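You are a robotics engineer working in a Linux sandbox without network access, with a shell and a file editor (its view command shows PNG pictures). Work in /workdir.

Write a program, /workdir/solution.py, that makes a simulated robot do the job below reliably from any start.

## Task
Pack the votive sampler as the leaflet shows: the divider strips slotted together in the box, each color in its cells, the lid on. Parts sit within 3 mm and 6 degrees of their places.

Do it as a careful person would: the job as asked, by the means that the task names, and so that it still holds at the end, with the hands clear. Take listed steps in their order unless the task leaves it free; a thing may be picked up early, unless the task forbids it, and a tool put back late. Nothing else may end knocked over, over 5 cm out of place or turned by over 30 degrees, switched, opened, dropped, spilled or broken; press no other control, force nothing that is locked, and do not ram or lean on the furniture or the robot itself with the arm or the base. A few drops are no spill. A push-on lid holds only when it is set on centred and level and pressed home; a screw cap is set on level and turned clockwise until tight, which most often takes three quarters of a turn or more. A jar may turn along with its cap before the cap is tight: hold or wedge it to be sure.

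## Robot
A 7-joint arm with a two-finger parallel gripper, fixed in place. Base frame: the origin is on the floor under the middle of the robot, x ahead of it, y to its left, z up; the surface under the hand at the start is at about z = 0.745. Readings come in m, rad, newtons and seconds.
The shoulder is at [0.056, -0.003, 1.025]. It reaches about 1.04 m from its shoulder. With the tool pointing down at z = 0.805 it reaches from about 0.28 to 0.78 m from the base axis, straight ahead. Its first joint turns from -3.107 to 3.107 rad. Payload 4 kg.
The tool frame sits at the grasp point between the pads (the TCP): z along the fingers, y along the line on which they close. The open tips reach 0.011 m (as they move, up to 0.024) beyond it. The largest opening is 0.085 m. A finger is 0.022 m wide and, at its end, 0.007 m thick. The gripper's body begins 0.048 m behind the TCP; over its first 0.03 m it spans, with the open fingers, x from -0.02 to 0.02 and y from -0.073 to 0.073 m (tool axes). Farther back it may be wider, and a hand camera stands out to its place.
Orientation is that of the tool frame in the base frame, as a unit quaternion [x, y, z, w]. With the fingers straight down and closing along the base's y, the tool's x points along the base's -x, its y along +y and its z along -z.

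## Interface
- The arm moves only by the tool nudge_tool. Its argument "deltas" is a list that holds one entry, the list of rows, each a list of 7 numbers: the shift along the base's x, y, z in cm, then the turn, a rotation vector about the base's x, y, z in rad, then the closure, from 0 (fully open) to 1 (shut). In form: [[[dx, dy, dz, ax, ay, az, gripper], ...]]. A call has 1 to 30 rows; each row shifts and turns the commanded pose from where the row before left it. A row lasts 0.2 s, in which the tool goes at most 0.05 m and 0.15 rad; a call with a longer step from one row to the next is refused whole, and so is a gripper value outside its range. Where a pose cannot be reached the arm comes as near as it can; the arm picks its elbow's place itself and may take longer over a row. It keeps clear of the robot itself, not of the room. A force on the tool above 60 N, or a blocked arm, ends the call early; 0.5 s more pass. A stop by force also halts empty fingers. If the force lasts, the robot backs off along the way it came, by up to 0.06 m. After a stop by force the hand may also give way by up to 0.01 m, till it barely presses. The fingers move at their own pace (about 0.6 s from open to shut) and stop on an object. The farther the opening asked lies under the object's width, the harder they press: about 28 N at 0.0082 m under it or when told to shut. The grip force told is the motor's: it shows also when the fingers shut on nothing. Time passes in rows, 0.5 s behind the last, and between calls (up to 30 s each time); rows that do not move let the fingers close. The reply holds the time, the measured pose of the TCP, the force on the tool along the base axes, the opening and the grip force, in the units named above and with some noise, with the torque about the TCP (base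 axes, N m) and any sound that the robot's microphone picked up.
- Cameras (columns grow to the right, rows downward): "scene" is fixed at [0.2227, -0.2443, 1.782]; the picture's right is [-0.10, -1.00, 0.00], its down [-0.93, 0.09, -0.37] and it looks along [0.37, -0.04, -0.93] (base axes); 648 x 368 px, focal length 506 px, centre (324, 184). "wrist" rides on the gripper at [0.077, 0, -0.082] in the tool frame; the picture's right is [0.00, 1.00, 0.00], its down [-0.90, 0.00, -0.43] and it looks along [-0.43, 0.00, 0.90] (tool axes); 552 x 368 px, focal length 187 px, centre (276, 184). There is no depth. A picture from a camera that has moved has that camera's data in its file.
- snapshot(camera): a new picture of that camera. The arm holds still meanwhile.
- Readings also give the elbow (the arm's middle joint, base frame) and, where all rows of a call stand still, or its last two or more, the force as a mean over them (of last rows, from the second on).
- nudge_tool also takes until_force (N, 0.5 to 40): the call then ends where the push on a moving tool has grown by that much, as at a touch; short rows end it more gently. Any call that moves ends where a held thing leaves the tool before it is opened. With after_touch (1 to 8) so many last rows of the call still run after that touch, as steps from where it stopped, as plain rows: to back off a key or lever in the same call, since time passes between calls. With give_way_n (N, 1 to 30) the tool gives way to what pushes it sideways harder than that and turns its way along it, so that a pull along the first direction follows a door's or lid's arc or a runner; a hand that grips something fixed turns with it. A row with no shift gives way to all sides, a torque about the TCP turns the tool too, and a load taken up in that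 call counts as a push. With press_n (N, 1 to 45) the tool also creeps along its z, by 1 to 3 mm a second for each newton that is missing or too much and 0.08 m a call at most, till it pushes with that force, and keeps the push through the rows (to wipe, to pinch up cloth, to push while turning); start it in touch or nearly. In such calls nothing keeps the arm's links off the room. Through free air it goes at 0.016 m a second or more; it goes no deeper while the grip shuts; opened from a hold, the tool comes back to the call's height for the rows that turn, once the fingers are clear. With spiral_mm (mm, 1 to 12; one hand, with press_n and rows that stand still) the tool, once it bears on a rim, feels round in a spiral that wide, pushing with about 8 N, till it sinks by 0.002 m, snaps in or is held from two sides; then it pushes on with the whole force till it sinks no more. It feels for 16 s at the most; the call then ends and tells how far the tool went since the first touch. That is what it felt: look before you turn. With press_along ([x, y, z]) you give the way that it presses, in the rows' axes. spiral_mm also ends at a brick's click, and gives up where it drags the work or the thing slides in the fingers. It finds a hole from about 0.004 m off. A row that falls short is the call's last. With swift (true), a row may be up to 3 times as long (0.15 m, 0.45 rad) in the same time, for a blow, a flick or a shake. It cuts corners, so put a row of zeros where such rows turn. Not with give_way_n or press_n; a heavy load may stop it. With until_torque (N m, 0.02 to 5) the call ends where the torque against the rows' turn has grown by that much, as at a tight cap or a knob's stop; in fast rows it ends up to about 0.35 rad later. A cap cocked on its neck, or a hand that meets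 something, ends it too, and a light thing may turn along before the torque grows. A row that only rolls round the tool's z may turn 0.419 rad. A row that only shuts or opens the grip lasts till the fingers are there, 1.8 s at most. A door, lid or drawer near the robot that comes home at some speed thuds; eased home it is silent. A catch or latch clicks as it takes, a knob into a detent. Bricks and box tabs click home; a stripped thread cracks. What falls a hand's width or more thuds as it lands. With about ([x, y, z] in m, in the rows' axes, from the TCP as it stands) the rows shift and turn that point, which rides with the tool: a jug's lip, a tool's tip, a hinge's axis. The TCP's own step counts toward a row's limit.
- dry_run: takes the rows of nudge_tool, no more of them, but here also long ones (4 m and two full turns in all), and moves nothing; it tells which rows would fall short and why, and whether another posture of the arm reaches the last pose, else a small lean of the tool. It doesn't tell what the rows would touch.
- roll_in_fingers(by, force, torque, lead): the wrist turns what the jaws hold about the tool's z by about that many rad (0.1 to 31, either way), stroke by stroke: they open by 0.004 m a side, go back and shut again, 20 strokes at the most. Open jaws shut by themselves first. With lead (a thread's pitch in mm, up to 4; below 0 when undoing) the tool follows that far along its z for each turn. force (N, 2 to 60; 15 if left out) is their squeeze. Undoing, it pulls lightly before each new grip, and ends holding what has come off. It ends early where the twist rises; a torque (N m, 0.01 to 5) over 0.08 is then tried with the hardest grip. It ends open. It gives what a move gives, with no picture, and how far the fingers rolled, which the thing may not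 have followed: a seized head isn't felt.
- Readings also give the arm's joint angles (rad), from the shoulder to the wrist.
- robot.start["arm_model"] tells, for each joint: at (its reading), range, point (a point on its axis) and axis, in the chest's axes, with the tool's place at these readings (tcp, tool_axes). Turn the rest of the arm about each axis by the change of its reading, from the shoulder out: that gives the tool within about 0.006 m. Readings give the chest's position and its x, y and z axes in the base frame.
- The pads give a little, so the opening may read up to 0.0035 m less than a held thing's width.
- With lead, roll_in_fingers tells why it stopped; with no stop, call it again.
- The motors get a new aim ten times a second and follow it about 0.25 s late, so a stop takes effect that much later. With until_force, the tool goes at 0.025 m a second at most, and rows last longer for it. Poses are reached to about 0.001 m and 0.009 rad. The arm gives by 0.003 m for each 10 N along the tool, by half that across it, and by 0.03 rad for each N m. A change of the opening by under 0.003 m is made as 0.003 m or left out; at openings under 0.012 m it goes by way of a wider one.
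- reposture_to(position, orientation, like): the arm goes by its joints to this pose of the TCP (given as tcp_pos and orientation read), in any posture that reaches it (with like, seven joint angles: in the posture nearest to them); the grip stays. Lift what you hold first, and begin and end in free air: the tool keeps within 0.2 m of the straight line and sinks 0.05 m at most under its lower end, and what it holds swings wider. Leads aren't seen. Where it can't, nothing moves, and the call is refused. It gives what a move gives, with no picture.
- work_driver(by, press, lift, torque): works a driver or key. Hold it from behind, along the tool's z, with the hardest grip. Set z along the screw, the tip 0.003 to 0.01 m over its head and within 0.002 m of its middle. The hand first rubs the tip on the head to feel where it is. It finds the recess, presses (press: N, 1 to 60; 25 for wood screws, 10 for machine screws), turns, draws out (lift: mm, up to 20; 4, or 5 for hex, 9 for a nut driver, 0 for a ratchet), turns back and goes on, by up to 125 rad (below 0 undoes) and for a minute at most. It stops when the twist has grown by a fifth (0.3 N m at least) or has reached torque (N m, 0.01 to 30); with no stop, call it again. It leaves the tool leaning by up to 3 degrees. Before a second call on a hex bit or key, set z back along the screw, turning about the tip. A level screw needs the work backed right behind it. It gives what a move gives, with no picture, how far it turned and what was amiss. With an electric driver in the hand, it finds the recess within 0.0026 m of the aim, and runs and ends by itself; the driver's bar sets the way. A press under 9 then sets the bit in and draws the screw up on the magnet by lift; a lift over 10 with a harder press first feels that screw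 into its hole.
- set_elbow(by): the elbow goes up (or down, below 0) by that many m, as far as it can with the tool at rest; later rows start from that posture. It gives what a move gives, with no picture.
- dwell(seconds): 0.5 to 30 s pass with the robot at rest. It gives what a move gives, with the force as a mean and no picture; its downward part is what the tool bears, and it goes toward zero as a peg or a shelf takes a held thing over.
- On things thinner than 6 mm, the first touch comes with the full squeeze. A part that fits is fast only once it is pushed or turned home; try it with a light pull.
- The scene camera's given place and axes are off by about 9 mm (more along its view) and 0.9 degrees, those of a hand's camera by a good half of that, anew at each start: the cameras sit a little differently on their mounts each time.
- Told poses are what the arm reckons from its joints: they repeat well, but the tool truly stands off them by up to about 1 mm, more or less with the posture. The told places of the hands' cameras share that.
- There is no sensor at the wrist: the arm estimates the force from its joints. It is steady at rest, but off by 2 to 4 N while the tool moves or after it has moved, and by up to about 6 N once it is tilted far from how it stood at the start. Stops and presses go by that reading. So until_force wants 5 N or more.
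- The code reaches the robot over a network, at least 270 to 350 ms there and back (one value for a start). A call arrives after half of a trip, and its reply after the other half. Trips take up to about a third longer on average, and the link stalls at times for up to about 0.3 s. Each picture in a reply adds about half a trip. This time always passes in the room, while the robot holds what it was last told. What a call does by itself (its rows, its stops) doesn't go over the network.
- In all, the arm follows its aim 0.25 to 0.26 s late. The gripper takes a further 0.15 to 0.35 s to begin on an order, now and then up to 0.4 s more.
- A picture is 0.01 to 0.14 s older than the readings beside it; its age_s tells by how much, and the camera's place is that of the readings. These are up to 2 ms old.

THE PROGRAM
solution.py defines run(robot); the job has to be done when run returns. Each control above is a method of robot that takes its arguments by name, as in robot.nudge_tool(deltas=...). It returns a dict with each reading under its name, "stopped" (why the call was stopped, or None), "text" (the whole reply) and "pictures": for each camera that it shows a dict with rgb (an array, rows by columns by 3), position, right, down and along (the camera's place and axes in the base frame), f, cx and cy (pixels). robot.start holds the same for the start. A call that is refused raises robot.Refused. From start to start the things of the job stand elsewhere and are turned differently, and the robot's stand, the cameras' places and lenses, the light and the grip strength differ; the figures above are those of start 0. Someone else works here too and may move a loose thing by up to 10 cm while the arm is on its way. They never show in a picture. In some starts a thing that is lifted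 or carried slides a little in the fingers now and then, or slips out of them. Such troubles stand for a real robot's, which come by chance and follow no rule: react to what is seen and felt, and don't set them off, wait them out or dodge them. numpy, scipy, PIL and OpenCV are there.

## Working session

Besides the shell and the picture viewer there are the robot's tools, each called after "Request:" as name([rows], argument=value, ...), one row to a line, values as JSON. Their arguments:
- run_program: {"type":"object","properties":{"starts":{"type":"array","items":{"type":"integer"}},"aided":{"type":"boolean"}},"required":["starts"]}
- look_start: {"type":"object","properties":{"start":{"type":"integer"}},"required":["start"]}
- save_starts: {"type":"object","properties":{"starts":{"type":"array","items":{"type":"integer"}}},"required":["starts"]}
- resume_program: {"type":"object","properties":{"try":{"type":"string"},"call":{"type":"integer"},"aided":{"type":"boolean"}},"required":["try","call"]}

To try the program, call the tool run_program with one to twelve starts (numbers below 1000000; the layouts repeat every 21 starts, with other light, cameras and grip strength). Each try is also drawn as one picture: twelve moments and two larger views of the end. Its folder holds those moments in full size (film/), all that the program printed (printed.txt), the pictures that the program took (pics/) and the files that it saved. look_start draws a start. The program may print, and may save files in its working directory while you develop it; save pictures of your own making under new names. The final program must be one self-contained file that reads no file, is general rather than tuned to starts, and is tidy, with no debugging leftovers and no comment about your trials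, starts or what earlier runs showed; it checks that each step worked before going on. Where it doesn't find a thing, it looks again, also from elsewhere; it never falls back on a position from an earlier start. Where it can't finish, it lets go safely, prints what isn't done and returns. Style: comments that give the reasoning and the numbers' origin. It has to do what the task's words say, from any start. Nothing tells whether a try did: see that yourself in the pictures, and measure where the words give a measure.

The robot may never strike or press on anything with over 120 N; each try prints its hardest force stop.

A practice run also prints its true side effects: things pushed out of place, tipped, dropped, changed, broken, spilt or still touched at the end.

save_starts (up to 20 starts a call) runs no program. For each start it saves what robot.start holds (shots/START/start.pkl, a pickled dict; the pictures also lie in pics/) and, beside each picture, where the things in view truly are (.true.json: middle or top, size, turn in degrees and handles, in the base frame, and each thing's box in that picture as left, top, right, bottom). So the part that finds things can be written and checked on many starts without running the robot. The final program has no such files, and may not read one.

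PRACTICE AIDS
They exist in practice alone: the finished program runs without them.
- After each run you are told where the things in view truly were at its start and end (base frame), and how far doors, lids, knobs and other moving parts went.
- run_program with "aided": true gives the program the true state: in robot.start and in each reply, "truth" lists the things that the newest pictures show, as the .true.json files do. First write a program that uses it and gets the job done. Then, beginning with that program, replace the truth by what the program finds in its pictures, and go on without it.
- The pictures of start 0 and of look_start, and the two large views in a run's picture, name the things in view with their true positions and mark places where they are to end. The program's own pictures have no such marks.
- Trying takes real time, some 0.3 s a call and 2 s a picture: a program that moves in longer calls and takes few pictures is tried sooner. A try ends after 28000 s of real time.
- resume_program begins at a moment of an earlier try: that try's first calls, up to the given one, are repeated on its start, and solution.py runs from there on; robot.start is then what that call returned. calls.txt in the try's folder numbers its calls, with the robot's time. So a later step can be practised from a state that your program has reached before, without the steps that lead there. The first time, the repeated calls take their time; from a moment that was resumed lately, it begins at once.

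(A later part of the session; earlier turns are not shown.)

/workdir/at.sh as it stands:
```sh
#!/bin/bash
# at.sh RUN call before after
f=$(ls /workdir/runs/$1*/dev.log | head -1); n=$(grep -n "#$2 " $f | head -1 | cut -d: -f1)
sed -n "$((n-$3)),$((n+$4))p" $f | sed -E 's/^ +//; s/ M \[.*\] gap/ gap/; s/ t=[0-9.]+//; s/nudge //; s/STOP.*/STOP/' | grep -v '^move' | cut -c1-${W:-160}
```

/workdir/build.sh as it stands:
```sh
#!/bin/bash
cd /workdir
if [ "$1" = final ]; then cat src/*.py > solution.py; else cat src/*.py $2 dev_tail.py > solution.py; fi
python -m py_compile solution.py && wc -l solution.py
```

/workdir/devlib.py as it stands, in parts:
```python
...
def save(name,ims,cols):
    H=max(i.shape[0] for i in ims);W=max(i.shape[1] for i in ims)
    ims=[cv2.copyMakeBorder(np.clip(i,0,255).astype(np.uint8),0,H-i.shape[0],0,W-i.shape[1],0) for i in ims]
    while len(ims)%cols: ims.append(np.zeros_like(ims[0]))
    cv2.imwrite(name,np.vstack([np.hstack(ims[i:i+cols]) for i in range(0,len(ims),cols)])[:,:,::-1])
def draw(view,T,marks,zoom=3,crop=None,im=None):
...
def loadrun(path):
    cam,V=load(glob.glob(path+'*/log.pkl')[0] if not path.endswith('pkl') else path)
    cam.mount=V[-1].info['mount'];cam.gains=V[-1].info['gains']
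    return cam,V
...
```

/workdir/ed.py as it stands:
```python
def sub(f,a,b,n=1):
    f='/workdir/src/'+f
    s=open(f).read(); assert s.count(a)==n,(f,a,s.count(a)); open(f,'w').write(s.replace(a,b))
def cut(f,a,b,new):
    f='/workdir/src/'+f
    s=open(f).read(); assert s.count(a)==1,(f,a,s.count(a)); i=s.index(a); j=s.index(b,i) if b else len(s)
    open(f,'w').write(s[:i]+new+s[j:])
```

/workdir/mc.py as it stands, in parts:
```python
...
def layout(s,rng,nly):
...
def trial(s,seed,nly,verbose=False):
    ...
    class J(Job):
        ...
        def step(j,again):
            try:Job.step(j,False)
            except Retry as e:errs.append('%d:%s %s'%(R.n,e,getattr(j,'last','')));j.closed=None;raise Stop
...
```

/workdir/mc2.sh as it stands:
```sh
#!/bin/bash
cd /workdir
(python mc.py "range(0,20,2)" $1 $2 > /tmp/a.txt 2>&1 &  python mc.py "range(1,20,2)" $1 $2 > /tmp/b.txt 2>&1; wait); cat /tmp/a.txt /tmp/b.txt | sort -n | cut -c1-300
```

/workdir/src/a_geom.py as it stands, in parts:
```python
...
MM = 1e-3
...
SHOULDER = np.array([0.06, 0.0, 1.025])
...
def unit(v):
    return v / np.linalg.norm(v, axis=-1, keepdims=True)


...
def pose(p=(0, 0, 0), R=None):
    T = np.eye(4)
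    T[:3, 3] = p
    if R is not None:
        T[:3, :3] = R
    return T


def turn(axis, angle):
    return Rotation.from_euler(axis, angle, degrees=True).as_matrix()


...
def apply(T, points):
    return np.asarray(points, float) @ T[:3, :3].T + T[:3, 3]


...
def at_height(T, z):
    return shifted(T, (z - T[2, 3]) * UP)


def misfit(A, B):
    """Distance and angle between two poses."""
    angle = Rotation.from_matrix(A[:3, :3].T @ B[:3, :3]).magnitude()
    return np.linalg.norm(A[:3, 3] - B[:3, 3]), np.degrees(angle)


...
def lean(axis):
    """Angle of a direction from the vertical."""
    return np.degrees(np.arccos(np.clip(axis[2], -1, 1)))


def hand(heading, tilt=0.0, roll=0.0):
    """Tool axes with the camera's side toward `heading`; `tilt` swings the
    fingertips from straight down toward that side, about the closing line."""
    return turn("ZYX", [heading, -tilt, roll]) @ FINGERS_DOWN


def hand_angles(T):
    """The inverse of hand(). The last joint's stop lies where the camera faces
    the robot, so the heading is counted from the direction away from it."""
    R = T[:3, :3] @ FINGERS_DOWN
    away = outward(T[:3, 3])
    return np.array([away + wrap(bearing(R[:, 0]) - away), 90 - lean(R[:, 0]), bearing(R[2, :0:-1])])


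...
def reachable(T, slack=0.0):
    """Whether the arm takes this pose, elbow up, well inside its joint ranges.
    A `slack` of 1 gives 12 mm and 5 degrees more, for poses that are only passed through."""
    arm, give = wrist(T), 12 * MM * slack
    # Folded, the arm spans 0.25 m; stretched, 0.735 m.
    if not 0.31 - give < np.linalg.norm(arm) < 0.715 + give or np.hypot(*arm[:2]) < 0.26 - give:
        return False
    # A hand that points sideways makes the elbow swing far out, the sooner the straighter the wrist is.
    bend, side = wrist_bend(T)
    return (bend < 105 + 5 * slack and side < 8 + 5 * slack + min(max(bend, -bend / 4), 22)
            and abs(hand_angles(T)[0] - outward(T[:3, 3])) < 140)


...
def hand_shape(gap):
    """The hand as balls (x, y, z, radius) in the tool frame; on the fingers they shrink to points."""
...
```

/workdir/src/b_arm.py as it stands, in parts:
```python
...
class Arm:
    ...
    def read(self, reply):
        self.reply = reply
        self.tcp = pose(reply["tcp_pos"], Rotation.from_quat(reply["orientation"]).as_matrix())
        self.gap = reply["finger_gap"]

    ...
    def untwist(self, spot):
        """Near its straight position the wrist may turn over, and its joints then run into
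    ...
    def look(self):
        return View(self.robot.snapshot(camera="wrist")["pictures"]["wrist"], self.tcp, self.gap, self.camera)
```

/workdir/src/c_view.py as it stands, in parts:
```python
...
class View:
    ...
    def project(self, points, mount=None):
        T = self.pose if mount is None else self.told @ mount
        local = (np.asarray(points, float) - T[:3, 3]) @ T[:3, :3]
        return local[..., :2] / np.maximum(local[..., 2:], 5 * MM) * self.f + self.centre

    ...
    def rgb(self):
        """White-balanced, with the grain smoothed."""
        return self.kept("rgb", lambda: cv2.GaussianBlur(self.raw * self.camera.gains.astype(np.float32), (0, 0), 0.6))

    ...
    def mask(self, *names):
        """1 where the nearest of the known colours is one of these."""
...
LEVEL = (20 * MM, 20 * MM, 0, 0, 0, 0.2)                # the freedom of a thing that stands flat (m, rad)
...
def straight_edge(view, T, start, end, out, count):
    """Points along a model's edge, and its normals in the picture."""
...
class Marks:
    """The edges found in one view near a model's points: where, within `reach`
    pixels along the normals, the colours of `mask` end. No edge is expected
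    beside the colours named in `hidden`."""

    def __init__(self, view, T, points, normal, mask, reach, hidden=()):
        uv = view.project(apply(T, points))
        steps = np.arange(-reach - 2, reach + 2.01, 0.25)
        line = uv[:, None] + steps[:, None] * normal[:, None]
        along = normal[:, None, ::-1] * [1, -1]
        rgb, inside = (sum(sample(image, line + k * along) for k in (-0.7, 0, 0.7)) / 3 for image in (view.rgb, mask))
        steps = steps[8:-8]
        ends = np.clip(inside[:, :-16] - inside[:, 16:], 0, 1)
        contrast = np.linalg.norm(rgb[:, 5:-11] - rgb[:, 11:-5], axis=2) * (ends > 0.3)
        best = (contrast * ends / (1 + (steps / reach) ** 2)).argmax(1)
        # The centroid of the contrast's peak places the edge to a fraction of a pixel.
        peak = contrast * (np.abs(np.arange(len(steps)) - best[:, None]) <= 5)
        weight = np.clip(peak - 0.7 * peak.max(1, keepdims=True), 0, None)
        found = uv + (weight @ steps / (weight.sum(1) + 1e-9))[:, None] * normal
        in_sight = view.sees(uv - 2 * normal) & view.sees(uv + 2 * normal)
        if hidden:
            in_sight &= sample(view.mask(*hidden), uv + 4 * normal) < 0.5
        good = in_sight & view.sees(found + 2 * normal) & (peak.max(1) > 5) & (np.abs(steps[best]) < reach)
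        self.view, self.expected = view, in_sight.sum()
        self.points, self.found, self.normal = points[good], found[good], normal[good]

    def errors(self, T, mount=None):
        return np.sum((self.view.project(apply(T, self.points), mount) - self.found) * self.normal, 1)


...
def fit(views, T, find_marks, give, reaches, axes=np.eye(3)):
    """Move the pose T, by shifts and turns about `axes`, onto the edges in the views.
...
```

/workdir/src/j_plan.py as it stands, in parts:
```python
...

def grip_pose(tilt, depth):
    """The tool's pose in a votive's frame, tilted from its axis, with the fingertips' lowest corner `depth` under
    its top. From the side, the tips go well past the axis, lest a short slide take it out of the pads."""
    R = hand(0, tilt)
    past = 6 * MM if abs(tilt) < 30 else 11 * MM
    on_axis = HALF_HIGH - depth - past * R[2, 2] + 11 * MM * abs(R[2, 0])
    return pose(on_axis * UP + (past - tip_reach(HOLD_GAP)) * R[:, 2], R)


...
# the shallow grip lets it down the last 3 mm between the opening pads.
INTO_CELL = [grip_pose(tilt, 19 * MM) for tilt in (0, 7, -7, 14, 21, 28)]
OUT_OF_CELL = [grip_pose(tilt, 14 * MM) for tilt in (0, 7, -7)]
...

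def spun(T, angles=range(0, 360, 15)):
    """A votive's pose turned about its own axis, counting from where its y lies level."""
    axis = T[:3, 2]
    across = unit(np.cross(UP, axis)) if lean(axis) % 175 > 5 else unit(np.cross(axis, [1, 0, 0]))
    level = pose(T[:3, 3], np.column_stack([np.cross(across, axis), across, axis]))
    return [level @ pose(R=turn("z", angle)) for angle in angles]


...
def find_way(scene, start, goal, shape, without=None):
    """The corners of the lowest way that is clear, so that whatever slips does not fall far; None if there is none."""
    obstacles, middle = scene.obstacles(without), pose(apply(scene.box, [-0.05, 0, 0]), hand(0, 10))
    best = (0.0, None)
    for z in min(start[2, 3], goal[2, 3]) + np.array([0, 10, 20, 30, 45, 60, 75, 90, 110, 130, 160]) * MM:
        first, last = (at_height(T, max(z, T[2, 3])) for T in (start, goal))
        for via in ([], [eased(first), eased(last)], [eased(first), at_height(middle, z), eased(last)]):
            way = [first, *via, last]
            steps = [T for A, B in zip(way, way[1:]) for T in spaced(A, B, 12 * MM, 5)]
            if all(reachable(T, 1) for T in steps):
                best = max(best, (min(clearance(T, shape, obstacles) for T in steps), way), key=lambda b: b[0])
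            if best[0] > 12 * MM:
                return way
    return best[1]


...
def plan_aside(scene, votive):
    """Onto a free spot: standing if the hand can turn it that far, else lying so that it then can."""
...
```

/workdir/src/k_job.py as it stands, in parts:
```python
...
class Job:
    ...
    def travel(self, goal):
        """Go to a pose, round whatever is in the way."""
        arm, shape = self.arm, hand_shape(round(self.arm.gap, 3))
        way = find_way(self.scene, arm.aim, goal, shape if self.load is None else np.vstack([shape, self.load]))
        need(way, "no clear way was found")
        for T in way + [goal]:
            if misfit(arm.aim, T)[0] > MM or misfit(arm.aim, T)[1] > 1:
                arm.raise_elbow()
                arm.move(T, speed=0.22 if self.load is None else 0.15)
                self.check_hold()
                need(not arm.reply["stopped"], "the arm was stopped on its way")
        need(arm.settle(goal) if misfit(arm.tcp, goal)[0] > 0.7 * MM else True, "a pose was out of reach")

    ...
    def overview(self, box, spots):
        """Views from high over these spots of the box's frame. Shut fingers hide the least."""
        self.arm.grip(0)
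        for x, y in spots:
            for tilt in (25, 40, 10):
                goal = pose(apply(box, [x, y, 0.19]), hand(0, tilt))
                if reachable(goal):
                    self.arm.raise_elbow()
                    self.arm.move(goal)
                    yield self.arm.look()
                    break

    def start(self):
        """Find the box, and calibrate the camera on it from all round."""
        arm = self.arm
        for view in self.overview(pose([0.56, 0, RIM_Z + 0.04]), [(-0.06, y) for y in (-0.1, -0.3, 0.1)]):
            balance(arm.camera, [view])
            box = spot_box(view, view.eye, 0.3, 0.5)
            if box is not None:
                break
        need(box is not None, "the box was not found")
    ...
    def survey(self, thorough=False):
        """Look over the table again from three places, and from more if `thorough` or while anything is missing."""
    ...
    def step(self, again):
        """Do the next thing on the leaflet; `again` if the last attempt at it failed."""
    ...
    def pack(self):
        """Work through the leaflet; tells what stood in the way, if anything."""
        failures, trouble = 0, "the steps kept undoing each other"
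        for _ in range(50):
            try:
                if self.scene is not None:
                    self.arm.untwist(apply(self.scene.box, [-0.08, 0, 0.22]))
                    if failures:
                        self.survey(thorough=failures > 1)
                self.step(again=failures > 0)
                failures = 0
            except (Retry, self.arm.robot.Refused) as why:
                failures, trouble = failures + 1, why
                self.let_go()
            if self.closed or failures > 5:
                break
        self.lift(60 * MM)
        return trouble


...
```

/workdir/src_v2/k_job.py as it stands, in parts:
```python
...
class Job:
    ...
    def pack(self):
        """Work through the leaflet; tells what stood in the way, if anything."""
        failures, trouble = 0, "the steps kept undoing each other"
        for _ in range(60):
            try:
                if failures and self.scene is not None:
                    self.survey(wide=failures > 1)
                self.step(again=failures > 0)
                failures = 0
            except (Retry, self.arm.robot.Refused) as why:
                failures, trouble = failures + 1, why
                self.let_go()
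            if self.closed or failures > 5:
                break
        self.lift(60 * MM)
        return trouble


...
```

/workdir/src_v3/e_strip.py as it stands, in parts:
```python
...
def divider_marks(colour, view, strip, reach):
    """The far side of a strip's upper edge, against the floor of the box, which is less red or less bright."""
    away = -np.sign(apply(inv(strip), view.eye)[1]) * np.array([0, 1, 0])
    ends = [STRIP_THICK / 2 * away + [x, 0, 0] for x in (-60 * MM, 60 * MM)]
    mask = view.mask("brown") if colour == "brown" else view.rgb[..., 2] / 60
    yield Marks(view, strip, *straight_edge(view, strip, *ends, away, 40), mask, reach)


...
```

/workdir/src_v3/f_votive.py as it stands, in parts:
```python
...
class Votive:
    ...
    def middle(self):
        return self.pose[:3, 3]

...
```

```bash
cd /workdir && python - <<'E'
from ed import *
sub('a_geom.py','min(max(bend, -bend / 4), 22)','np.clip(bend, 2, 22)')
sub('j_plan.py','''        first, last = (at_height(T, max(z, T[2, 3])) for T in (start, goal))
''','''        # Far out, the arm may not rise that high.
        rises = ([at_height(T, h) for h in np.linspace(max(z, T[2, 3]), T[2, 3], 6)] for T in (start, goal))
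        first, last = (next((T for T in rise if reachable(T, 1)), rise[-1]) for rise in rises)
''')
sub('j_plan.py','''unit(np.cross(axis, [1, 0, 0]))''','''unit(np.cross(axis, (T[:3, 3] - SHOULDER) * [1, 1, 0]))''')
sub('k_job.py','''        arm, shape = self.arm, hand_shape(round(self.arm.gap, 3))
        way''','''        arm, shape = self.arm, hand_shape(round(self.arm.gap, 3))
        if self.load is None:
            arm.untwist(apply(self.scene.box, [-0.08, 0, 0.22]))
        way''')
cut('k_job.py','''            for tilt in (25, 40, 10):''','    def start(','''            goals = (pose(apply(box, [x, y, 0.19]), hand(0, tilt)) for tilt in (25, 40, 10))
            goal = next(filter(reachable, goals), None)
            if goal is not None:
                (self.arm.move if self.scene is None else self.travel)(goal)
                yield self.arm.look()

''')
sub('k_job.py','''                if self.scene is not None:
                    self.arm.untwist(apply(self.scene.box, [-0.08, 0, 0.22]))
                    if failures:
                        self.survey(thorough=failures > 1)
''','''                if failures and self.scene is not None:
                    self.survey(thorough=failures > 1)
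''')
s=open('mc.py').read()
s=s.replace("            try:Job.step(j,False)","            try:\n                if rng.random()<.12 and j.scene:j.survey(rng.random()<.5)\n                Job.step(j,False)")
open('mc.py','w').write(s)
E
./mc2.sh 1 2;./mc2.sh 2 2
```

```text
0 100 OK  calls 327 rows 1491 rep 0 el 14 lat 183 J5 59 wall 233 elbz 1152 off 0 lim 11 23s []
1 101 OK  calls 347 rows 1697 rep 0 el 15 lat 170 J5 49 wall 239 elbz 1191 off 0 lim 11 26s []
2 102 OK  calls 348 rows 1710 rep 0 el 16 lat 139 J5 65 wall 277 elbz 1168 off 0 lim 11 27s []
3 103 OK  calls 368 rows 1846 rep 0 el 12 lat 155 J5 57 wall 217 elbz 1152 off 0 lim 13 27s []
4 104 OK  calls 343 rows 1698 rep 0 el 16 lat 174 J5 65 wall 239 elbz 1178 off 0 lim 11 27s []
5 105 OK  calls 351 rows 1680 rep 0 el 16 lat 190 J5 67 wall 227 elbz 1183 off 0 lim 11 27s []
6 106 OK  calls 386 rows 1954 rep 0 el 14 lat 172 J5 49 wall 212 elbz 1179 off 0 lim 11 30s []
7 107 OK  calls 357 rows 1726 rep 0 el 20 lat 196 J5 48 wall 174 elbz 1153 off 0 lim 12 26s []
8 108 OK  calls 320 rows 1512 rep 0 el 12 lat 203 J5 62 wall 246 elbz 1150 off 0 lim 10 24s []
9 109 OK  calls 398 rows 1869 rep 0 el 14 lat 172 J5 61 wall 273 elbz 1154 off 0 lim 10 27s []
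10 110 OK  calls 329 rows 1588 rep 0 el 11 lat 115 J5 51 wall 271 elbz 1168 off 0 lim 11 21s []
11 111 OK  calls 337 rows 1700 rep 0 el 14 lat 184 J5 50 wall 311 elbz 1140 off 0 lim 12 23s []
12 112 OK  calls 356 rows 1747 rep 0 el 15 lat 145 J5 69 wall 134 elbz 1155 off 0 lim 11 28s []
13 113 OK  calls 358 rows 1708 rep 0 el 12 lat 154 J5 61 wall 239 elbz 1141 off 0 lim 9 25s []
14 114 BAD calls 217 rows 1109 rep 0 el 11 lat 164 J5 49 wall 190 elbz 1226 off 0 lim 14 14s ['217:a green votive cannot be gripped [818. 210. 765.] yaw 157']
15 115 OK  calls 352 rows 1680 rep 0 el 12 lat 166 J5 47 wall 280 elbz 1169 off 0 lim 11 25s []
16 116 BAD calls 207 rows 1023 rep 0 el 11 lat 153 J5 47 wall 164 elbz 1167 off 0 lim 18 13s ['207:a green votive cannot be gripped [863. 179. 765.] yaw 108']
17 117 OK  calls 348 rows 1801 rep 0 el 18 lat 210 J5 56 wall 147 elbz 1160 off 0 lim 10 26s []
18 118 OK  calls 327 rows 1510 rep 0 el 11 lat 168 J5 53 wall 319 elbz 1153 off 0 lim 11 23s []
19 119 OK  calls 318 rows 1526 rep 0 el 13 lat 177 J5 48 wall 290 elbz 1145 off 0 lim 11 25s []
0 200 OK  calls 392 rows 1902 rep 0 el 17 lat 183 J5 55 wall 202 elbz 1152 off 0 lim 11 35s []
1 201 OK  calls 409 rows 2013 rep 0 el 19 lat 170 J5 63 wall 241 elbz 1168 off 0 lim 11 34s []
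2 202 OK  calls 352 rows 1653 rep 0 el 14 lat 164 J5 58 wall 273 elbz 1141 off 0 lim 9 26s []
3 203 OK  calls 350 rows 1719 rep 0 el 13 lat 134 J5 65 wall 201 elbz 1152 off 0 lim 12 26s []
4 204 OK  calls 319 rows 1559 rep 0 el 13 lat 157 J5 47 wall 291 elbz 1196 off 0 lim 12 25s []
5 205 OK  calls 345 rows 1629 rep 0 el 15 lat 190 J5 58 wall 304 elbz 1161 off 0 lim 12 31s []
6 206 OK  calls 358 rows 1708 rep 0 el 16 lat 182 J5 68 wall 226 elbz 1137 off 0 lim 10 30s []
7 207 OK  calls 339 rows 1663 rep 0 el 18 lat 196 J5 46 wall 264 elbz 1153 off 0 lim 12 26s []
8 208 OK  calls 335 rows 1640 rep 0 el 10 lat 203 J5 46 wall 246 elbz 1170 off 0 lim 10 29s []
9 209 OK  calls 397 rows 1933 rep 0 el 16 lat 172 J5 44 wall 248 elbz 1149 off 0 lim 11 31s []
10 210 OK  calls 335 rows 1617 rep 0 el 10 lat 144 J5 48 wall 224 elbz 1160 off 0 lim 12 27s []
11 211 OK  calls 342 rows 1656 rep 0 el 14 lat 184 J5 50 wall 293 elbz 1161 off 0 lim 11 27s []
12 212 OK  calls 328 rows 1509 rep 0 el 14 lat 146 J5 51 wall 146 elbz 1154 off 0 lim 11 30s []
13 213 OK  calls 331 rows 1558 rep 0 el 13 lat 154 J5 71 wall 230 elbz 1168 off 0 lim 11 26s []
14 214 BAD calls 177 rows 867 rep 0 el 9 lat 147 J5 44 wall 308 elbz 1221 off 0 lim 19 13s ['177:a green votive cannot be gripped [818. 210. 765.] yaw 163']
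15 215 OK  calls 379 rows 1865 rep 0 el 16 lat 166 J5 50 wall 285 elbz 1156 off 0 lim 12 34s []
16 216 BAD calls 188 rows 936 rep 0 el 10 lat 153 J5 44 wall 179 elbz 1167 off 0 lim 25 14s ['188:a green votive cannot be gripped [863. 179. 765.] yaw 167']
17 217 OK  calls 342 rows 1710 rep 0 el 17 lat 210 J5 56 wall 147 elbz 1160 off 0 lim 10 27s []
18 218 OK  calls 354 rows 1644 rep 0 el 12 lat 152 J5 50 wall 341 elbz 1164 off 0 lim 10 27s []
19 219 OK  calls 389 rows 1938 rep 0 el 14 lat 177 J5 38 wall 297 elbz 1138 off 0 lim 8 26s []
```

```bash
cd /workdir && for r in 012_start14 014_start16 012_start9 012_start10 014_start13 010_start6 008_start1; do echo $r; grep -h "< inspect" runs/$r/dev.log | grep -v -E "\|[-0-9.]+ -?[0-9]\.[0-9] -?[0-9]\.[0-9]\]" | head -4; done; grep -h "> carry" runs/012_start14/dev.log | head -12 | cut -c1-170
```

```text
012_start14
  < inspect = greenT[817.3 210.5 765.1|-6.0 88.6 -0.0]
  < inspect = greenT[550.1 160.4 774.1|30.8 88.6 -0.0]
014_start16
  < inspect = greenT[861.6 179.9 764.8|5.3 88.6 -0.0]
  < inspect = greenT[597.1 140.2 773.8|-0.2 88.6 -0.0]
  < inspect = greenT[596.7 140.2 773.8|-0.1 88.6 0.0]
  < inspect = greenT[596.6 140.4 773.8|0.5 88.6 -0.0]
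012_start9
  < inspect = greenT[809.6 179.3 764.9|122.6 87.8 124.9]
  < inspect = greenT[549.2 189.8 773.9|30.9 88.6 -0.0]
  < inspect = greenT[433.9 185.7 764.9|-176.1 88.6 0.0]
  < inspect = greenT[549.3 189.0 773.9|-118.8 88.6 0.0]
012_start10
  < inspect = pinkT[487.3 115.8 765.2|-177.3 88.6 0.0]
  < inspect = pinkT[598.8 138.8 773.3|-128.4 82.4 51.2]
014_start13
  < inspect = greenT[479.9 49.5 763.4|-113.7 75.8 59.4]
  < inspect = greenT[600.2 21.2 774.2|151.1 79.0 -57.8]
010_start6
  < inspect = pinkT[427.6 -57.4 764.4|28.5 88.6 -153.8]
  < inspect = pinkT[580.2 -29.7 773.8|-151.0 90.0 0.0]
008_start1
    < inspect = pinkT[426.2 227.3 764.4|159.5 84.0 -19.3]
  > carry  pinkT[725.0 -57.3 777.3|0.0 0.0 0.0] graspH[725.0 -57.3 803.6|0.0 0.0 0.0] gap 60 toH[629.8 -59.1 810.8|-38.9 0.0 0.0] (0,0)
  > carry  greenT[690.0 25.6 777.3|0.0 0.0 0.0] graspH[690.0 25.6 803.6|-0.0 0.0 0.0] gap 60 toH[630.0 -108.9 810.8|-44.9 0.0 0.0] (0,1)
  > carry  purpleT[689.7 100.6 777.3|0.0 0.0 0.0] graspH[689.7 100.6 803.6|15.0 0.0 0.0] gap 60 toH[629.8 -159.2 810.8|-44.9 0.0 0.0] (0,2)
  > carry  purpleT[612.8 255.8 777.3|0.0 0.0 0.0] graspH[612.8 255.8 803.6|30.0 0.0 0.0] gap 60 toH[579.6 -59.5 810.8|-38.8 0.0 0.0] (1,0)
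  > carry  pinkT[606.9 148.7 777.3|0.0 0.0 0.0] graspH[606.9 148.7 803.6|15.0 0.0 0.0] gap 60 toH[579.8 -109.2 810.8|-44.9 0.0 0.0] (1,1)
  > carry  greenT[529.9 147.3 777.3|0.0 0.0 0.0] graspH[529.9 147.3 803.6|15.0 0.0 0.0] gap 60 toH[579.9 -159.1 810.8|-44.9 0.0 0.0] (1,2)
  > carry  greenT[817.3 210.5 765.1|-6.0 88.6 -0.0] graspH[806.4 211.6 774.1|-6.0 31.4 0.0] gap 60 toH[540.7 155.4 783.4|30.0 30.0 0.0] None
  > carry  greenT[550.1 160.4 774.1|30.8 88.6 -0.0] graspH[559.3 165.9 783.6|30.8 -28.6 0.0] gap 60 toH[541.0 163.2 788.3|-15.0 60.0 0.0] None
  > carry  greenT[548.9 160.8 777.3|0.0 0.0 0.0] graspH[548.9 160.8 803.6|15.0 0.0 0.0] gap 60 toH[529.9 -59.4 810.8|-38.9 0.0 0.0] (2,0)
  > carry  purpleT[621.8 43.5 777.3|0.0 0.0 0.0] graspH[621.8 43.5 803.6|-0.0 0.0 0.0] gap 60 toH[529.9 -109.1 810.8|-44.9 0.0 0.0] (2,1)
  > carry  pinkT[459.6 66.6 768.3|0.0 0.0 0.0] graspH[459.6 66.6 794.6|15.0 0.0 0.0] gap 60 toH[530.2 -159.1 810.8|-44.9 0.0 0.0] (2,2)
```

```bash
cd /workdir && python - <<'E'
from ed import *
cut('j_plan.py','def grip_pose','    on_axis','''def grip_pose(tilt, depth, past):
    """The tool's pose in a votive's frame: tilted from its axis, with the fingertips' lowest
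    corner `depth` under its top and their middle `past` its axis."""
    R = hand(0, tilt)
''')
cut('j_plan.py','INTO_CELL = ','def spun','''INTO_CELL = [grip_pose(tilt, 19 * MM, 6 * MM) for tilt in (0, 7, -7, 14, 21, 28)]
OUT_OF_CELL = [grip_pose(tilt, 14 * MM, 6 * MM) for tilt in (0, 7, -7)]
TO_STAND = [grip_pose(tilt, 30 * MM, 6 * MM) for tilt in (0, 15, -15, 30, 40)]
# A lying votive is raised by a quarter turn of the hand, within its tilts of -43 to 67 degrees. From the
# side, the tips go well past the axis where there is room, lest a short slide take it out of the pads.
TO_RAISE = [grip_pose(tilt, 33 * MM, 11 * MM) for tilt in (60, -35, 65, -30, -42, 52)]
TO_LAY = [grip_pose(side * tilt, 33 * MM, past * MM) for past in (11, 4) for tilt in (90, 105, 75, 120, 130) for side in (1, -1)]


''')
E
cat > t29.py <<'E'
from mc import *
for s,p in ((14,(.817,.210)),(16,(.862,.180)),(9,(.434,.186)),(6,(.428,-.057)),(12,(.36,-.2))):
    if s%2!=int(sys.argv[1]) and not (s==6 and sys.argv[1]=='1') or (s==6 and sys.argv[1]=='0'):continue
    sc=layout(s,np.random.default_rng(0),0);sc.strips=[]
    v=min(sc.votives,key=lambda v:np.linalg.norm(v.middle[:2]-p));out=[]
    for yaw in range(-180,180,15):
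        v.pose=pose([*p,.745+R_MIDDLE],turn('ZY',[yaw,88.6]));t=plan_aside(sc,v)
        out.append('%d:%s'%(yaw,'--' if not t else '%d/%d%s'%(*hand_angles(t.grasp)[1:].round(),'L' if lean(t.goal[:3,2])>45 else 'S')))
    print(s,p,' '.join(out))
E
python t29.py 0 & python t29.py 1; wait
```

```text
9 (0.434, 0.186) -180:-1/0L -165:-1/0L -150:-1/0L -135:-1/0L -120:-1/0L -105:1/0L -90:-24/0S -75:1/0L -60:1/0L -45:1/0L -30:54/0S -15:-29/0S 0:-29/0S 15:-29/0S 30:-29/0S 45:-29/0S 60:-29/0S 75:-29/0S 90:-29/0S 105:-29/0S 120:-29/0S 135:-29/0S 150:1/0L 165:1/0L
6 (0.428, -0.057) -180:-1/0L -165:-1/0L -150:-1/0L -135:1/0L -120:-24/0S -105:-29/0S -90:-29/0S -75:-29/0S -60:-29/0S -45:-29/0S -30:-29/0S -15:-24/0S 0:1/0L 15:1/0L 30:1/0L 45:-29/0S 60:-29/0S 75:-29/0S 90:-29/0S 105:1/0L 120:1/0L 135:-1/0L 150:-1/0L 165:-1/0L
14 (0.817, 0.21) -180:-- -165:54/0S -150:-- -135:-- -120:-24/0S -105:-13/15L -90:1/15L -75:-1/-15L -60:-1/-15L -45:-1/-15L -30:31/0L -15:31/0L 0:31/0L 15:31/0L 30:31/0L 45:31/0L 60:31/0L 75:1/-15L 90:1/-15L 105:1/-15L 120:1/-15L 135:-13/-15L 150:-29/0S 165:--
16 (0.862, 0.18) -180:-- -165:54/0S -150:-- -135:13/-15L -120:-13/15L -105:-13/15L -90:-- -75:-- -60:-- -45:16/16L -30:31/0L -15:31/0L 0:31/0L 15:31/0L 30:31/0L 45:31/0L 60:16/-16L 75:16/-16L 90:-- 105:-- 120:-- 135:-13/-15L 150:-29/0S 165:--
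12 (0.36, -0.2) -180:-1/0L -165:1/0L -150:1/0L -135:-29/0S -120:-29/0S -105:-29/0S -90:-29/0S -75:-29/0S -60:-29/0S -45:-29/0S -30:-29/0S -15:-29/0S 0:-29/0S 15:-29/0S 30:-29/0S 45:-29/0S 60:-29/0S 75:-24/0S 90:1/0L 105:1/0L 120:-1/0L 135:-1/0L 150:-1/0L 165:-1/0L
```

```bash
cd /workdir && python - <<'E'
from ed import *
cut('j_plan.py','TO_LAY = ','def spun','''TO_LAY = [grip_pose(side * (90 + tilt), 33 * MM, past * MM)
          for past in (11, 4) for tilt in (0, 15, -15, 30, -30, 40, -40) for side in (1, -1)]


''')
E
python t29.py 0 | grep -E "^1[46]"; ./at.sh 014_start13 43 6 22; python sh.py 014_start13 13,14 3 130,60,420,300
```

```text
14 (0.817, 0.21) -180:29/0L -165:54/0S -150:29/0L -135:39/0L -120:-24/0S -105:-13/15L -90:1/15L -75:-1/-15L -60:-1/-15L -45:-1/-15L -30:31/0L -15:31/0L 0:31/0L 15:31/0L 30:31/0L 45:31/0L 60:31/0L 75:1/-15L 90:1/-15L 105:1/-15L 120:1/-15L 135:-13/-15L 150:-29/0S 165:29/0L
16 (0.862, 0.18) -180:29/0L -165:54/0S -150:29/0L -135:29/0L -120:-13/15L -105:-13/15L -90:-- -75:-- -60:-- -45:16/16L -30:31/0L -15:31/0L 0:31/0L 15:31/0L 30:31/0L 45:31/0L 60:16/-16L 75:16/-16L 90:-- 105:-- 120:-- 135:-13/-15L 150:-29/0S 165:29/0L
> lower  H[654.4 -160.2 782.6|90.0 2.9 0.0] touch=10
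#41 7 10 H[655.2 -160.1 786.6|89.7 3.1 -0.2] F [-2.1  1.9  7.9] gap 2.6 33.7 J [-36, 66, -50, 63, 45, 69, 81] 
< lower = 0.004
#42 2  H[655.1 -160.1 786.6|89.7 3.1 0.0] F [-1.3  2.2  2.4] gap 14.9 0.0 J [-36, 66, -50, 63, 45, 69, 81] 
#43 4  H[654.0 -160.0 822.9|89.7 3.1 -0.2] F [-0.2  2.4 -0.6] gap 14.9 0.2 J [-36, 63, -51, 62, 43, 73, 82] 
> strip_sits  brown T[25.0 0.0 -2.0|90.0 0.0 0.0]
#44 2  H[654.5 -159.9 822.8|89.9 2.7 -0.1] F [ 1.   0.7 -0.2] gap 84.8 0.0 J [-36, 63, -50, 62, 43, 73, 82] 
#45 14  H[578.8 -184.0 823.9|11.7 34.6 -0.2] F [0.1 1.2 1.1] gap 84.8 0.0 J [-58, 45, -38, 112, 24, 4, 24] 
#46 look v11 look_at
< fit (v11) T[629.4 -160.8 787.1|-0.0 0.0 0.0] box_marks = (T[629.5 -160.6 787.1|-0.1 0.0 0.0],0.9916)
< fit (v11) T[654.5 -160.6 785.1|89.9 0.0 0.0] f = (T[653.2 -160.6 785.1|88.1 0.0 0.0],0.75)
< strip_sits = True
> place_strip  brown T[-25.0 0.0 -2.0|90.0 0.0 0.0]
> take_strip  T[665.7 -344.9 781.1|0.1 0.0 0.0]
#47 2  H[578.8 -183.9 824.1|11.7 34.6 -0.0] F [0.3 1.6 1.3] gap 84.8 0.1 J [-58, 45, -38, 112, 24, 4, 24] 
#48 8  H[599.8 -317.1 852.3|-30.2 14.9 0.3] F [-0.6  0.5  1. ] gap 84.8 0.0 J [-36, 44, -9, 81, 9, 41, -6] 
#49 1  H[599.4 -317.1 852.1|-30.0 15.0 0.2] F [-1.1  0.7  0.2] gap 84.8 0.1 J [-36, 44, -9, 81, 10, 40, -6] 
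#50 1  H[600.1 -318.5 852.4|-30.3 15.0 -0.5] F [-0.4  1.4  1. ] gap 84.8 0.1 J [-35, 44, -8, 81, 10, 41, -7] 
#51 look v12 look_at
< fit (v12) T[665.7 -344.9 781.1|0.1 0.0 0.0] strip_marks = (T[663.5 -344.6 781.1|-0.0 0.0 0.0],0.7)
#52 2  H[600.0 -318.4 852.4|-30.3 15.0 -0.5] F [-0.4  1.5  1. ] gap 17.5 0.1 J [-35, 44, -8, 81, 10, 41, -7] 
#53 6  H[663.5 -344.3 817.5|-0.1 2.5 0.0] F [1.  1.8 0.5] gap 17.5 0.1 J [-35, 65, -16, 40, 14, 74, 25] 
```

View /workdir/pics/a.png

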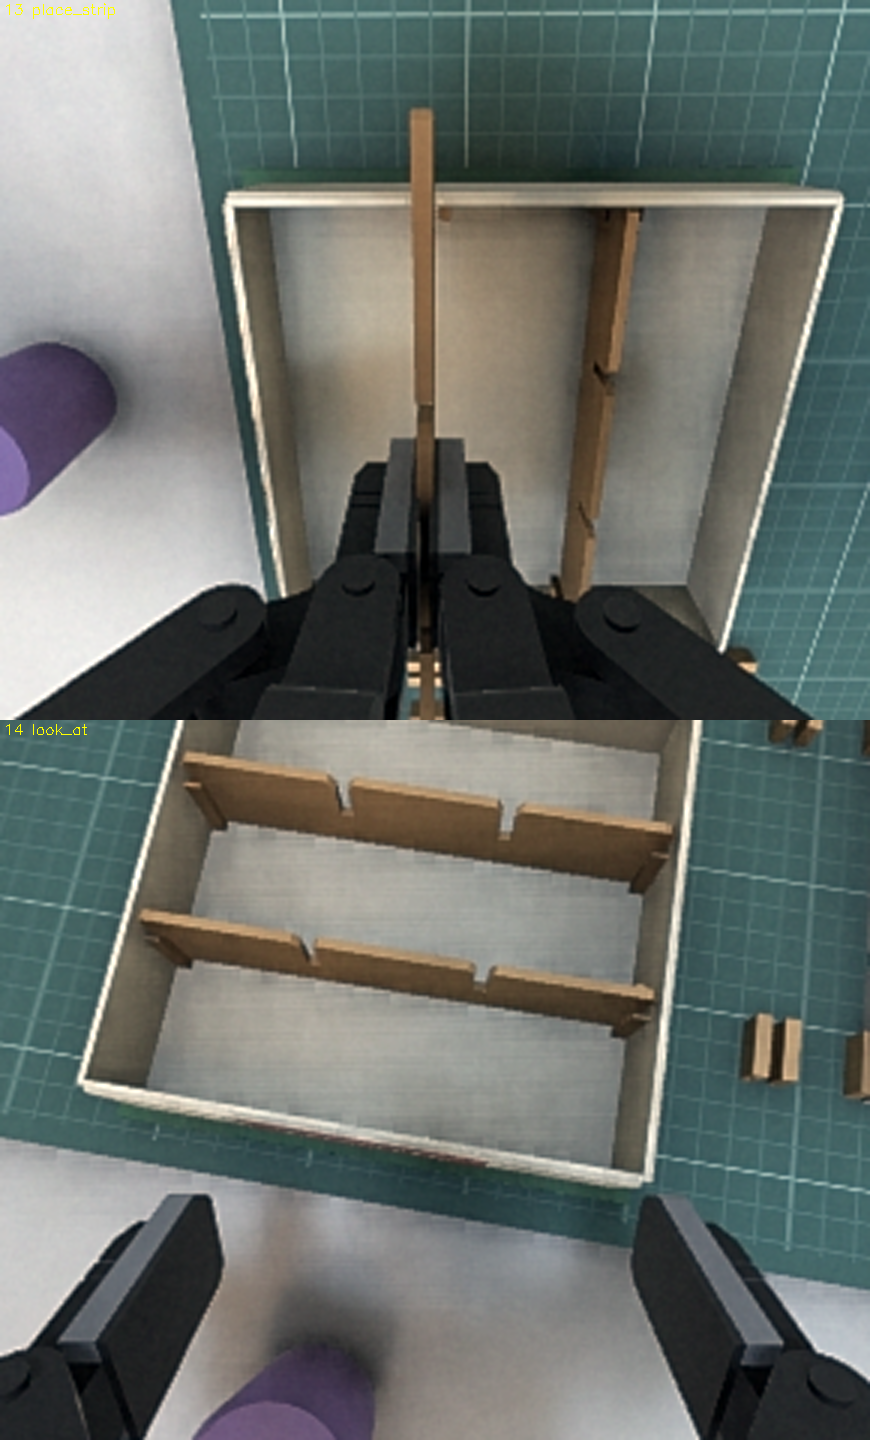

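```bash
cd /workdir && cat > t30.py <<'E'
from devlib import *
cam,V=loadrun('runs/014_start13');v=V[14]
box=fit([v],pose([.6295,-.1606,.7871]),box_marks,LEVEL,(5,3,2,2))[0]
place=box@SEATS[1][1]
im=draw(v,place,list(divider_marks('brown',v,place,3)),zoom=6)
m=cv2.resize(v.mask('brown'),None,fx=6,fy=6,interpolation=cv2.INTER_NEAREST)
c=(v.project(place[:3,3])*6).astype(int)
sl=np.s_[c[1]-200:c[1]+200,c[0]-600:c[0]+600]
save('pics/a.png',[im[sl],np.dstack([m[sl]*255]*3)],1)
print(fit([v], place, partial(divider_marks, 'brown'), (0, 5 * MM, 0, 0, 0, 0.05), (3, 2), place[:3, :3]),place)
uv=v.project(place[:3,3]).round().astype(int)
print(v.rgb[uv[1]-6:uv[1]+6,uv[0]].round())
E
python t30.py
```

```text
(array([[-0.0011, -1.    ,  0.    ,  0.6014],
       [ 1.    , -0.0011,  0.    , -0.1603],
       [ 0.    ,  0.    ,  1.    ,  0.7851],
       [ 0.    ,  0.    ,  0.    ,  1.    ]]), np.float64(0.8)) [[-0.0019 -1.      0.      0.6037]
 [ 1.     -0.0019  0.     -0.1603]
 [ 0.      0.      1.      0.7851]
 [ 0.      0.      0.      1.    ]]
[[129. 132. 127.]
 [127. 130. 126.]
 [129. 129. 124.]
 [131. 125. 115.]
 [133. 121. 102.]
 [138. 119.  93.]
 [140. 116.  88.]
 [122. 100.  74.]
 [ 87.  68.  47.]
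 [ 78.  60.  41.]
 [ 78.  60.  41.]
 [ 78.  61.  42.]]
```

View /workdir/pics/a.png

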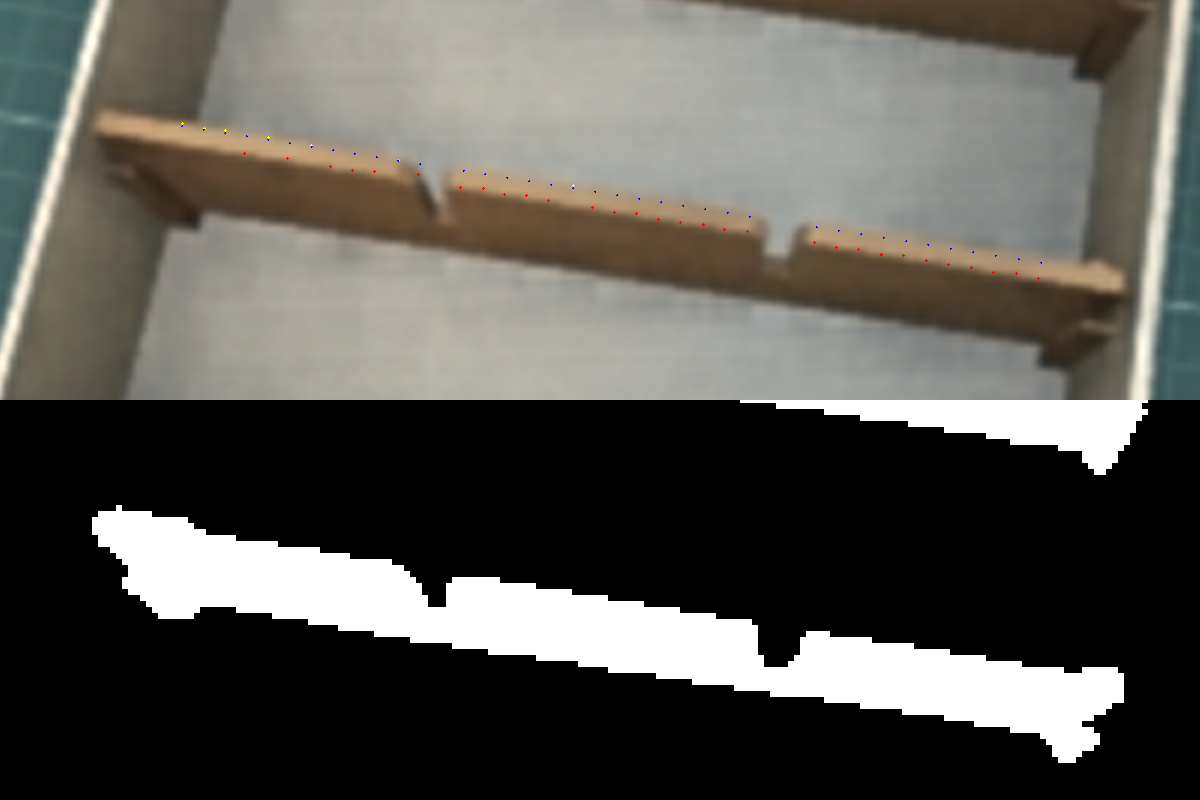

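```bash
cd /workdir && python - <<'E'
from ed import *
sub('c_view.py','''beside the colours named in `hidden`."""

    def __init__(self, view, T, points, normal, mask, reach, hidden=()):''','''beside the colours named in `hidden`; with `by_hue`, changes of shade do not count."""

    def __init__(self, view, T, points, normal, mask, reach, hidden=(), by_hue=False):''')
sub('c_view.py','''        steps = steps[8:-8]
''','''        rgb = 300 * rgb / (rgb.sum(2, keepdims=True) + 10) if by_hue else rgb
        steps = steps[8:-8]
''')
sub('e_strip.py','''    yield Marks(view, strip, *straight_edge(view, strip, *ends, away, 40), mask, reach)''','''    yield Marks(view, strip, *straight_edge(view, strip, *ends, away, 40), mask, reach, by_hue=colour == "brown")''')
E
cat > t31.py <<'E'
from devlib import *
import re
for run in sorted(glob.glob('runs/'+sys.argv[1]+'_*')):
    try:cam,V=loadrun(run+'/log.pkl')
    except Exception:continue
    L=open(run+'/dev.log').read().split('\n');out=[]
    for i,l in enumerate(L):
        m=re.search(r'> strip_sits +(\w+) T\[(.*?)\|(.*?)\]',l)
        if m:
            seat=pose(np.array(m[2].split(),float)/1e3,turn('ZYX',np.array(m[3].split(),float)))
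            for k in L[i:i+40]:
                b=re.search(r'< fit \(v(\d+)\).*box_marks = \(T\[(.*?)\|(.*?)\]',k)
                if b:break
            if not b:continue
            v=V[int(b[1])];box=pose(np.array(b[2].split(),float)/1e3,turn('ZYX',np.array(b[3].split(),float)));place=box@seat
            seen,sh=fit([v], place, partial(divider_marks, m[1]), (0, 5 * MM, 0, 0, 0, 0.05), (3, 2), place[:3, :3])
            out.append('%s %.1f/%.1f/%.2f'%(m[1][0],misfit(seen,place)[0]*1e3,misfit(seen,place)[1],sh))
    print(run[5:],' '.join(out))
E
python t31.py '01[024]'
```

```text
010_start10 b 0.8/0.5/0.90 b 0.0/0.0/0.00 b 0.0/0.0/0.00 b 0.0/0.0/0.00 b 0.0/0.0/0.00 b 0.0/0.0/0.00
010_start5 b 1.0/0.5/0.93 b 0.9/0.3/0.90 w 0.7/0.0/1.00 w 0.6/0.3/1.00
010_start6 b 0.9/0.6/0.90 b 1.1/0.3/0.90 w 0.4/0.1/1.00 w 0.4/0.2/1.00
010_start7 b 0.9/0.5/0.93 b 1.2/0.7/0.90 w 0.4/0.1/1.00 w 0.0/0.0/1.00
010_start8 b 0.2/0.3/0.88 b 0.6/0.9/0.90 w 0.7/0.3/1.00 w 0.5/0.3/1.00
010_start9 b 1.3/0.5/0.93 b 1.4/0.6/0.93 w 0.2/0.0/1.00 w 0.1/0.1/1.00
012_start10 b 1.0/0.5/0.90 b 1.0/0.5/0.90 w 0.2/0.1/1.00 w 0.1/0.3/1.00
012_start11 b 0.5/0.4/0.90 b 0.5/0.4/0.90 w 0.9/0.1/1.00 w 0.3/0.2/1.00
012_start12 b 0.8/0.8/0.90 b 0.9/0.3/0.90 w 0.4/0.0/1.00 w 0.0/0.0/0.00 w 0.4/0.1/1.00
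012_start13 b 0.4/0.2/0.90 b 0.5/0.2/0.90 w 0.6/0.0/1.00 w 1.0/0.2/1.00
012_start14 b 0.9/0.2/0.90 b 0.9/0.6/0.90 w 0.4/0.0/1.00 w 0.2/0.1/1.00
012_start9 b 1.2/0.7/0.90 b 1.1/0.3/0.93 w 0.5/0.2/1.00 w 0.1/0.1/1.00
014_start12 b 1.0/0.8/0.90 b 1.1/0.7/0.93 w 0.1/0.0/1.00 w 0.2/0.0/1.00
014_start13 b 0.3/0.3/0.90 b 0.3/0.0/0.90 b 0.4/0.0/0.90 b 0.4/0.0/0.90 b 0.3/0.0/0.90 w 0.9/0.1/1.00 w 0.1/0.3/1.00
014_start15 b 0.5/0.5/0.88 b 0.9/0.2/0.88 w 0.2/0.6/1.00 w 0.1/0.4/1.00
014_start16 b 0.4/0.2/0.88 b 0.2/0.0/0.88 b 0.2/0.0/0.88 w 0.4/0.4/1.00 w 0.1/0.4/1.00
014_start17 b 0.1/0.3/0.88 b 0.0/0.2/0.88 w 0.2/0.2/1.00 w 0.2/0.0/1.00
014_start18 b 0.3/0.0/0.88 b 0.5/0.3/0.90 b 0.4/0.3/0.88 w 0.2/0.4/1.00 w 0.0/0.2/1.00
014_start19 b 0.1/0.3/0.88 b 0.2/0.5/0.88 b 0.2/0.4/0.88 b 0.2/0.5/0.88 b 0.2/0.5/0.88 b 0.3/0.5/0.88 w 0.1/0.3/1.00 w 0.3/0.3/1.00
```

```bash
cd /workdir && ./build.sh dev && W=150 ./at.sh 014_start17 419 22 6; grep -n "^ *!" runs/014_start18/dev.log | head
```

```text
1635 solution.py
#409 1  H[430.5 61.6 852.6|112.2 -4.8 0.1] F [-0.8  0.3  2. ] gap 85.0 0.1 J [11, 25, -3, 117, 10, 38, 91] 
#410 look v84 look_at
< fit_votive (v83,v84) pink [0.4417 0.0875 0.7678] = (pinkT[441.7 87.9 767.8|0.0 0.0 0.0],0.9043)
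< inspect = pinkT[441.7 87.9 767.8|0.0 0.0 0.0]
> carry  pinkT[441.7 87.9 767.8|0.0 0.0 0.0] graspH[441.7 87.9 794.1|15.0 0.0 0.0] gap 60 toH[530.0 -209.9 810.3|-45.1 0.0 0.0] (2,2)
#411 2  H[430.8 61.5 852.7|112.2 -4.8 0.1] F [-0.9  0.2  1.9] gap 60.5 0.0 J [11, 25, -3, 117, 10, 38, 91] 
#412 13  H[440.8 87.0 828.7|14.9 -0.2 -0.1] F [0.2 1.6 2.4] gap 60.5 0.1 J [28, 30, 21, 115, -17, 38, 19] 
#413 1  H[441.4 87.8 829.5|15.2 -0.2 0.0] F [-1.2  1.2  0.6] gap 60.5 0.0 J [28, 30, 21, 115, -17, 38, 19] 
#414 look v85 approach
< fit (v85) T[441.7 87.9 767.8|0.0 0.0 0.0] marks = (T[442.4 88.3 767.8|0.0 0.0 0.0],0.9231)
> take  H[441.7 87.9 794.1|15.0 0.0 0.0] 0.042 [[0.4596 0.0879 0.7441] [0.4593 0.091 0.7441] [0.4585 0.094 0.7441] [0.4572 0.0968 0.7441]
#415 4 10 H[440.8 87.4 794.0|15.2 -0.2 0.0] F [-1.   1.3  1.2] gap 60.5 0.1 J [26, 34, 18, 117, -19, 32, 21] 
#416 2  H[441.1 87.3 794.3|15.2 0.2 0.1] F [-0.2  0.2  1.2] gap 41.7 31.6 J [26, 34, 18, 117, -20, 32, 21] 
#417 2  H[441.1 87.9 809.3|15.2 0.2 0.1] F [0.4 0.4 1.5] gap 41.7 31.4 J [27, 32, 19, 116, -18, 34, 20] 
#418 3  H[440.6 87.8 898.4|15.2 0.1 0.1] F [-1.   1.3  1. ] gap 41.7 31.8 J [30, 22, 23, 111, -12, 49, 14] 
#419 11  H[495.1 -94.9 897.5|-22.1 0.1 0.2] F [0.3 0.8 2.1] gap 0.0 23.1 J [11, 30, 34, 101, -20, 55, 9] STOP
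! carry Retry('it slipped out of the fingers')
! fill Retry('it slipped out of the fingers')
> let_go 
#420 2  H[495.1 -94.8 897.7|-21.9 0.2 0.2] F [0.  0.6 1.9] gap 10.1 0.1 J [11, 30, 34, 101, -20, 55, 10] 
#421 4  H[495.1 -94.8 937.4|-21.9 0.3 0.2] F [-0.4  0.1  0.5] gap 10.1 0.1 J [12, 27, 35, 97, -17, 61, 7] 
148:  ! place_strip Retry('the brown strip does not sit in its place')
781:    ! carry Retry('the arm was stopped on its way')
782:  ! fill Retry('the arm was stopped on its way')
```

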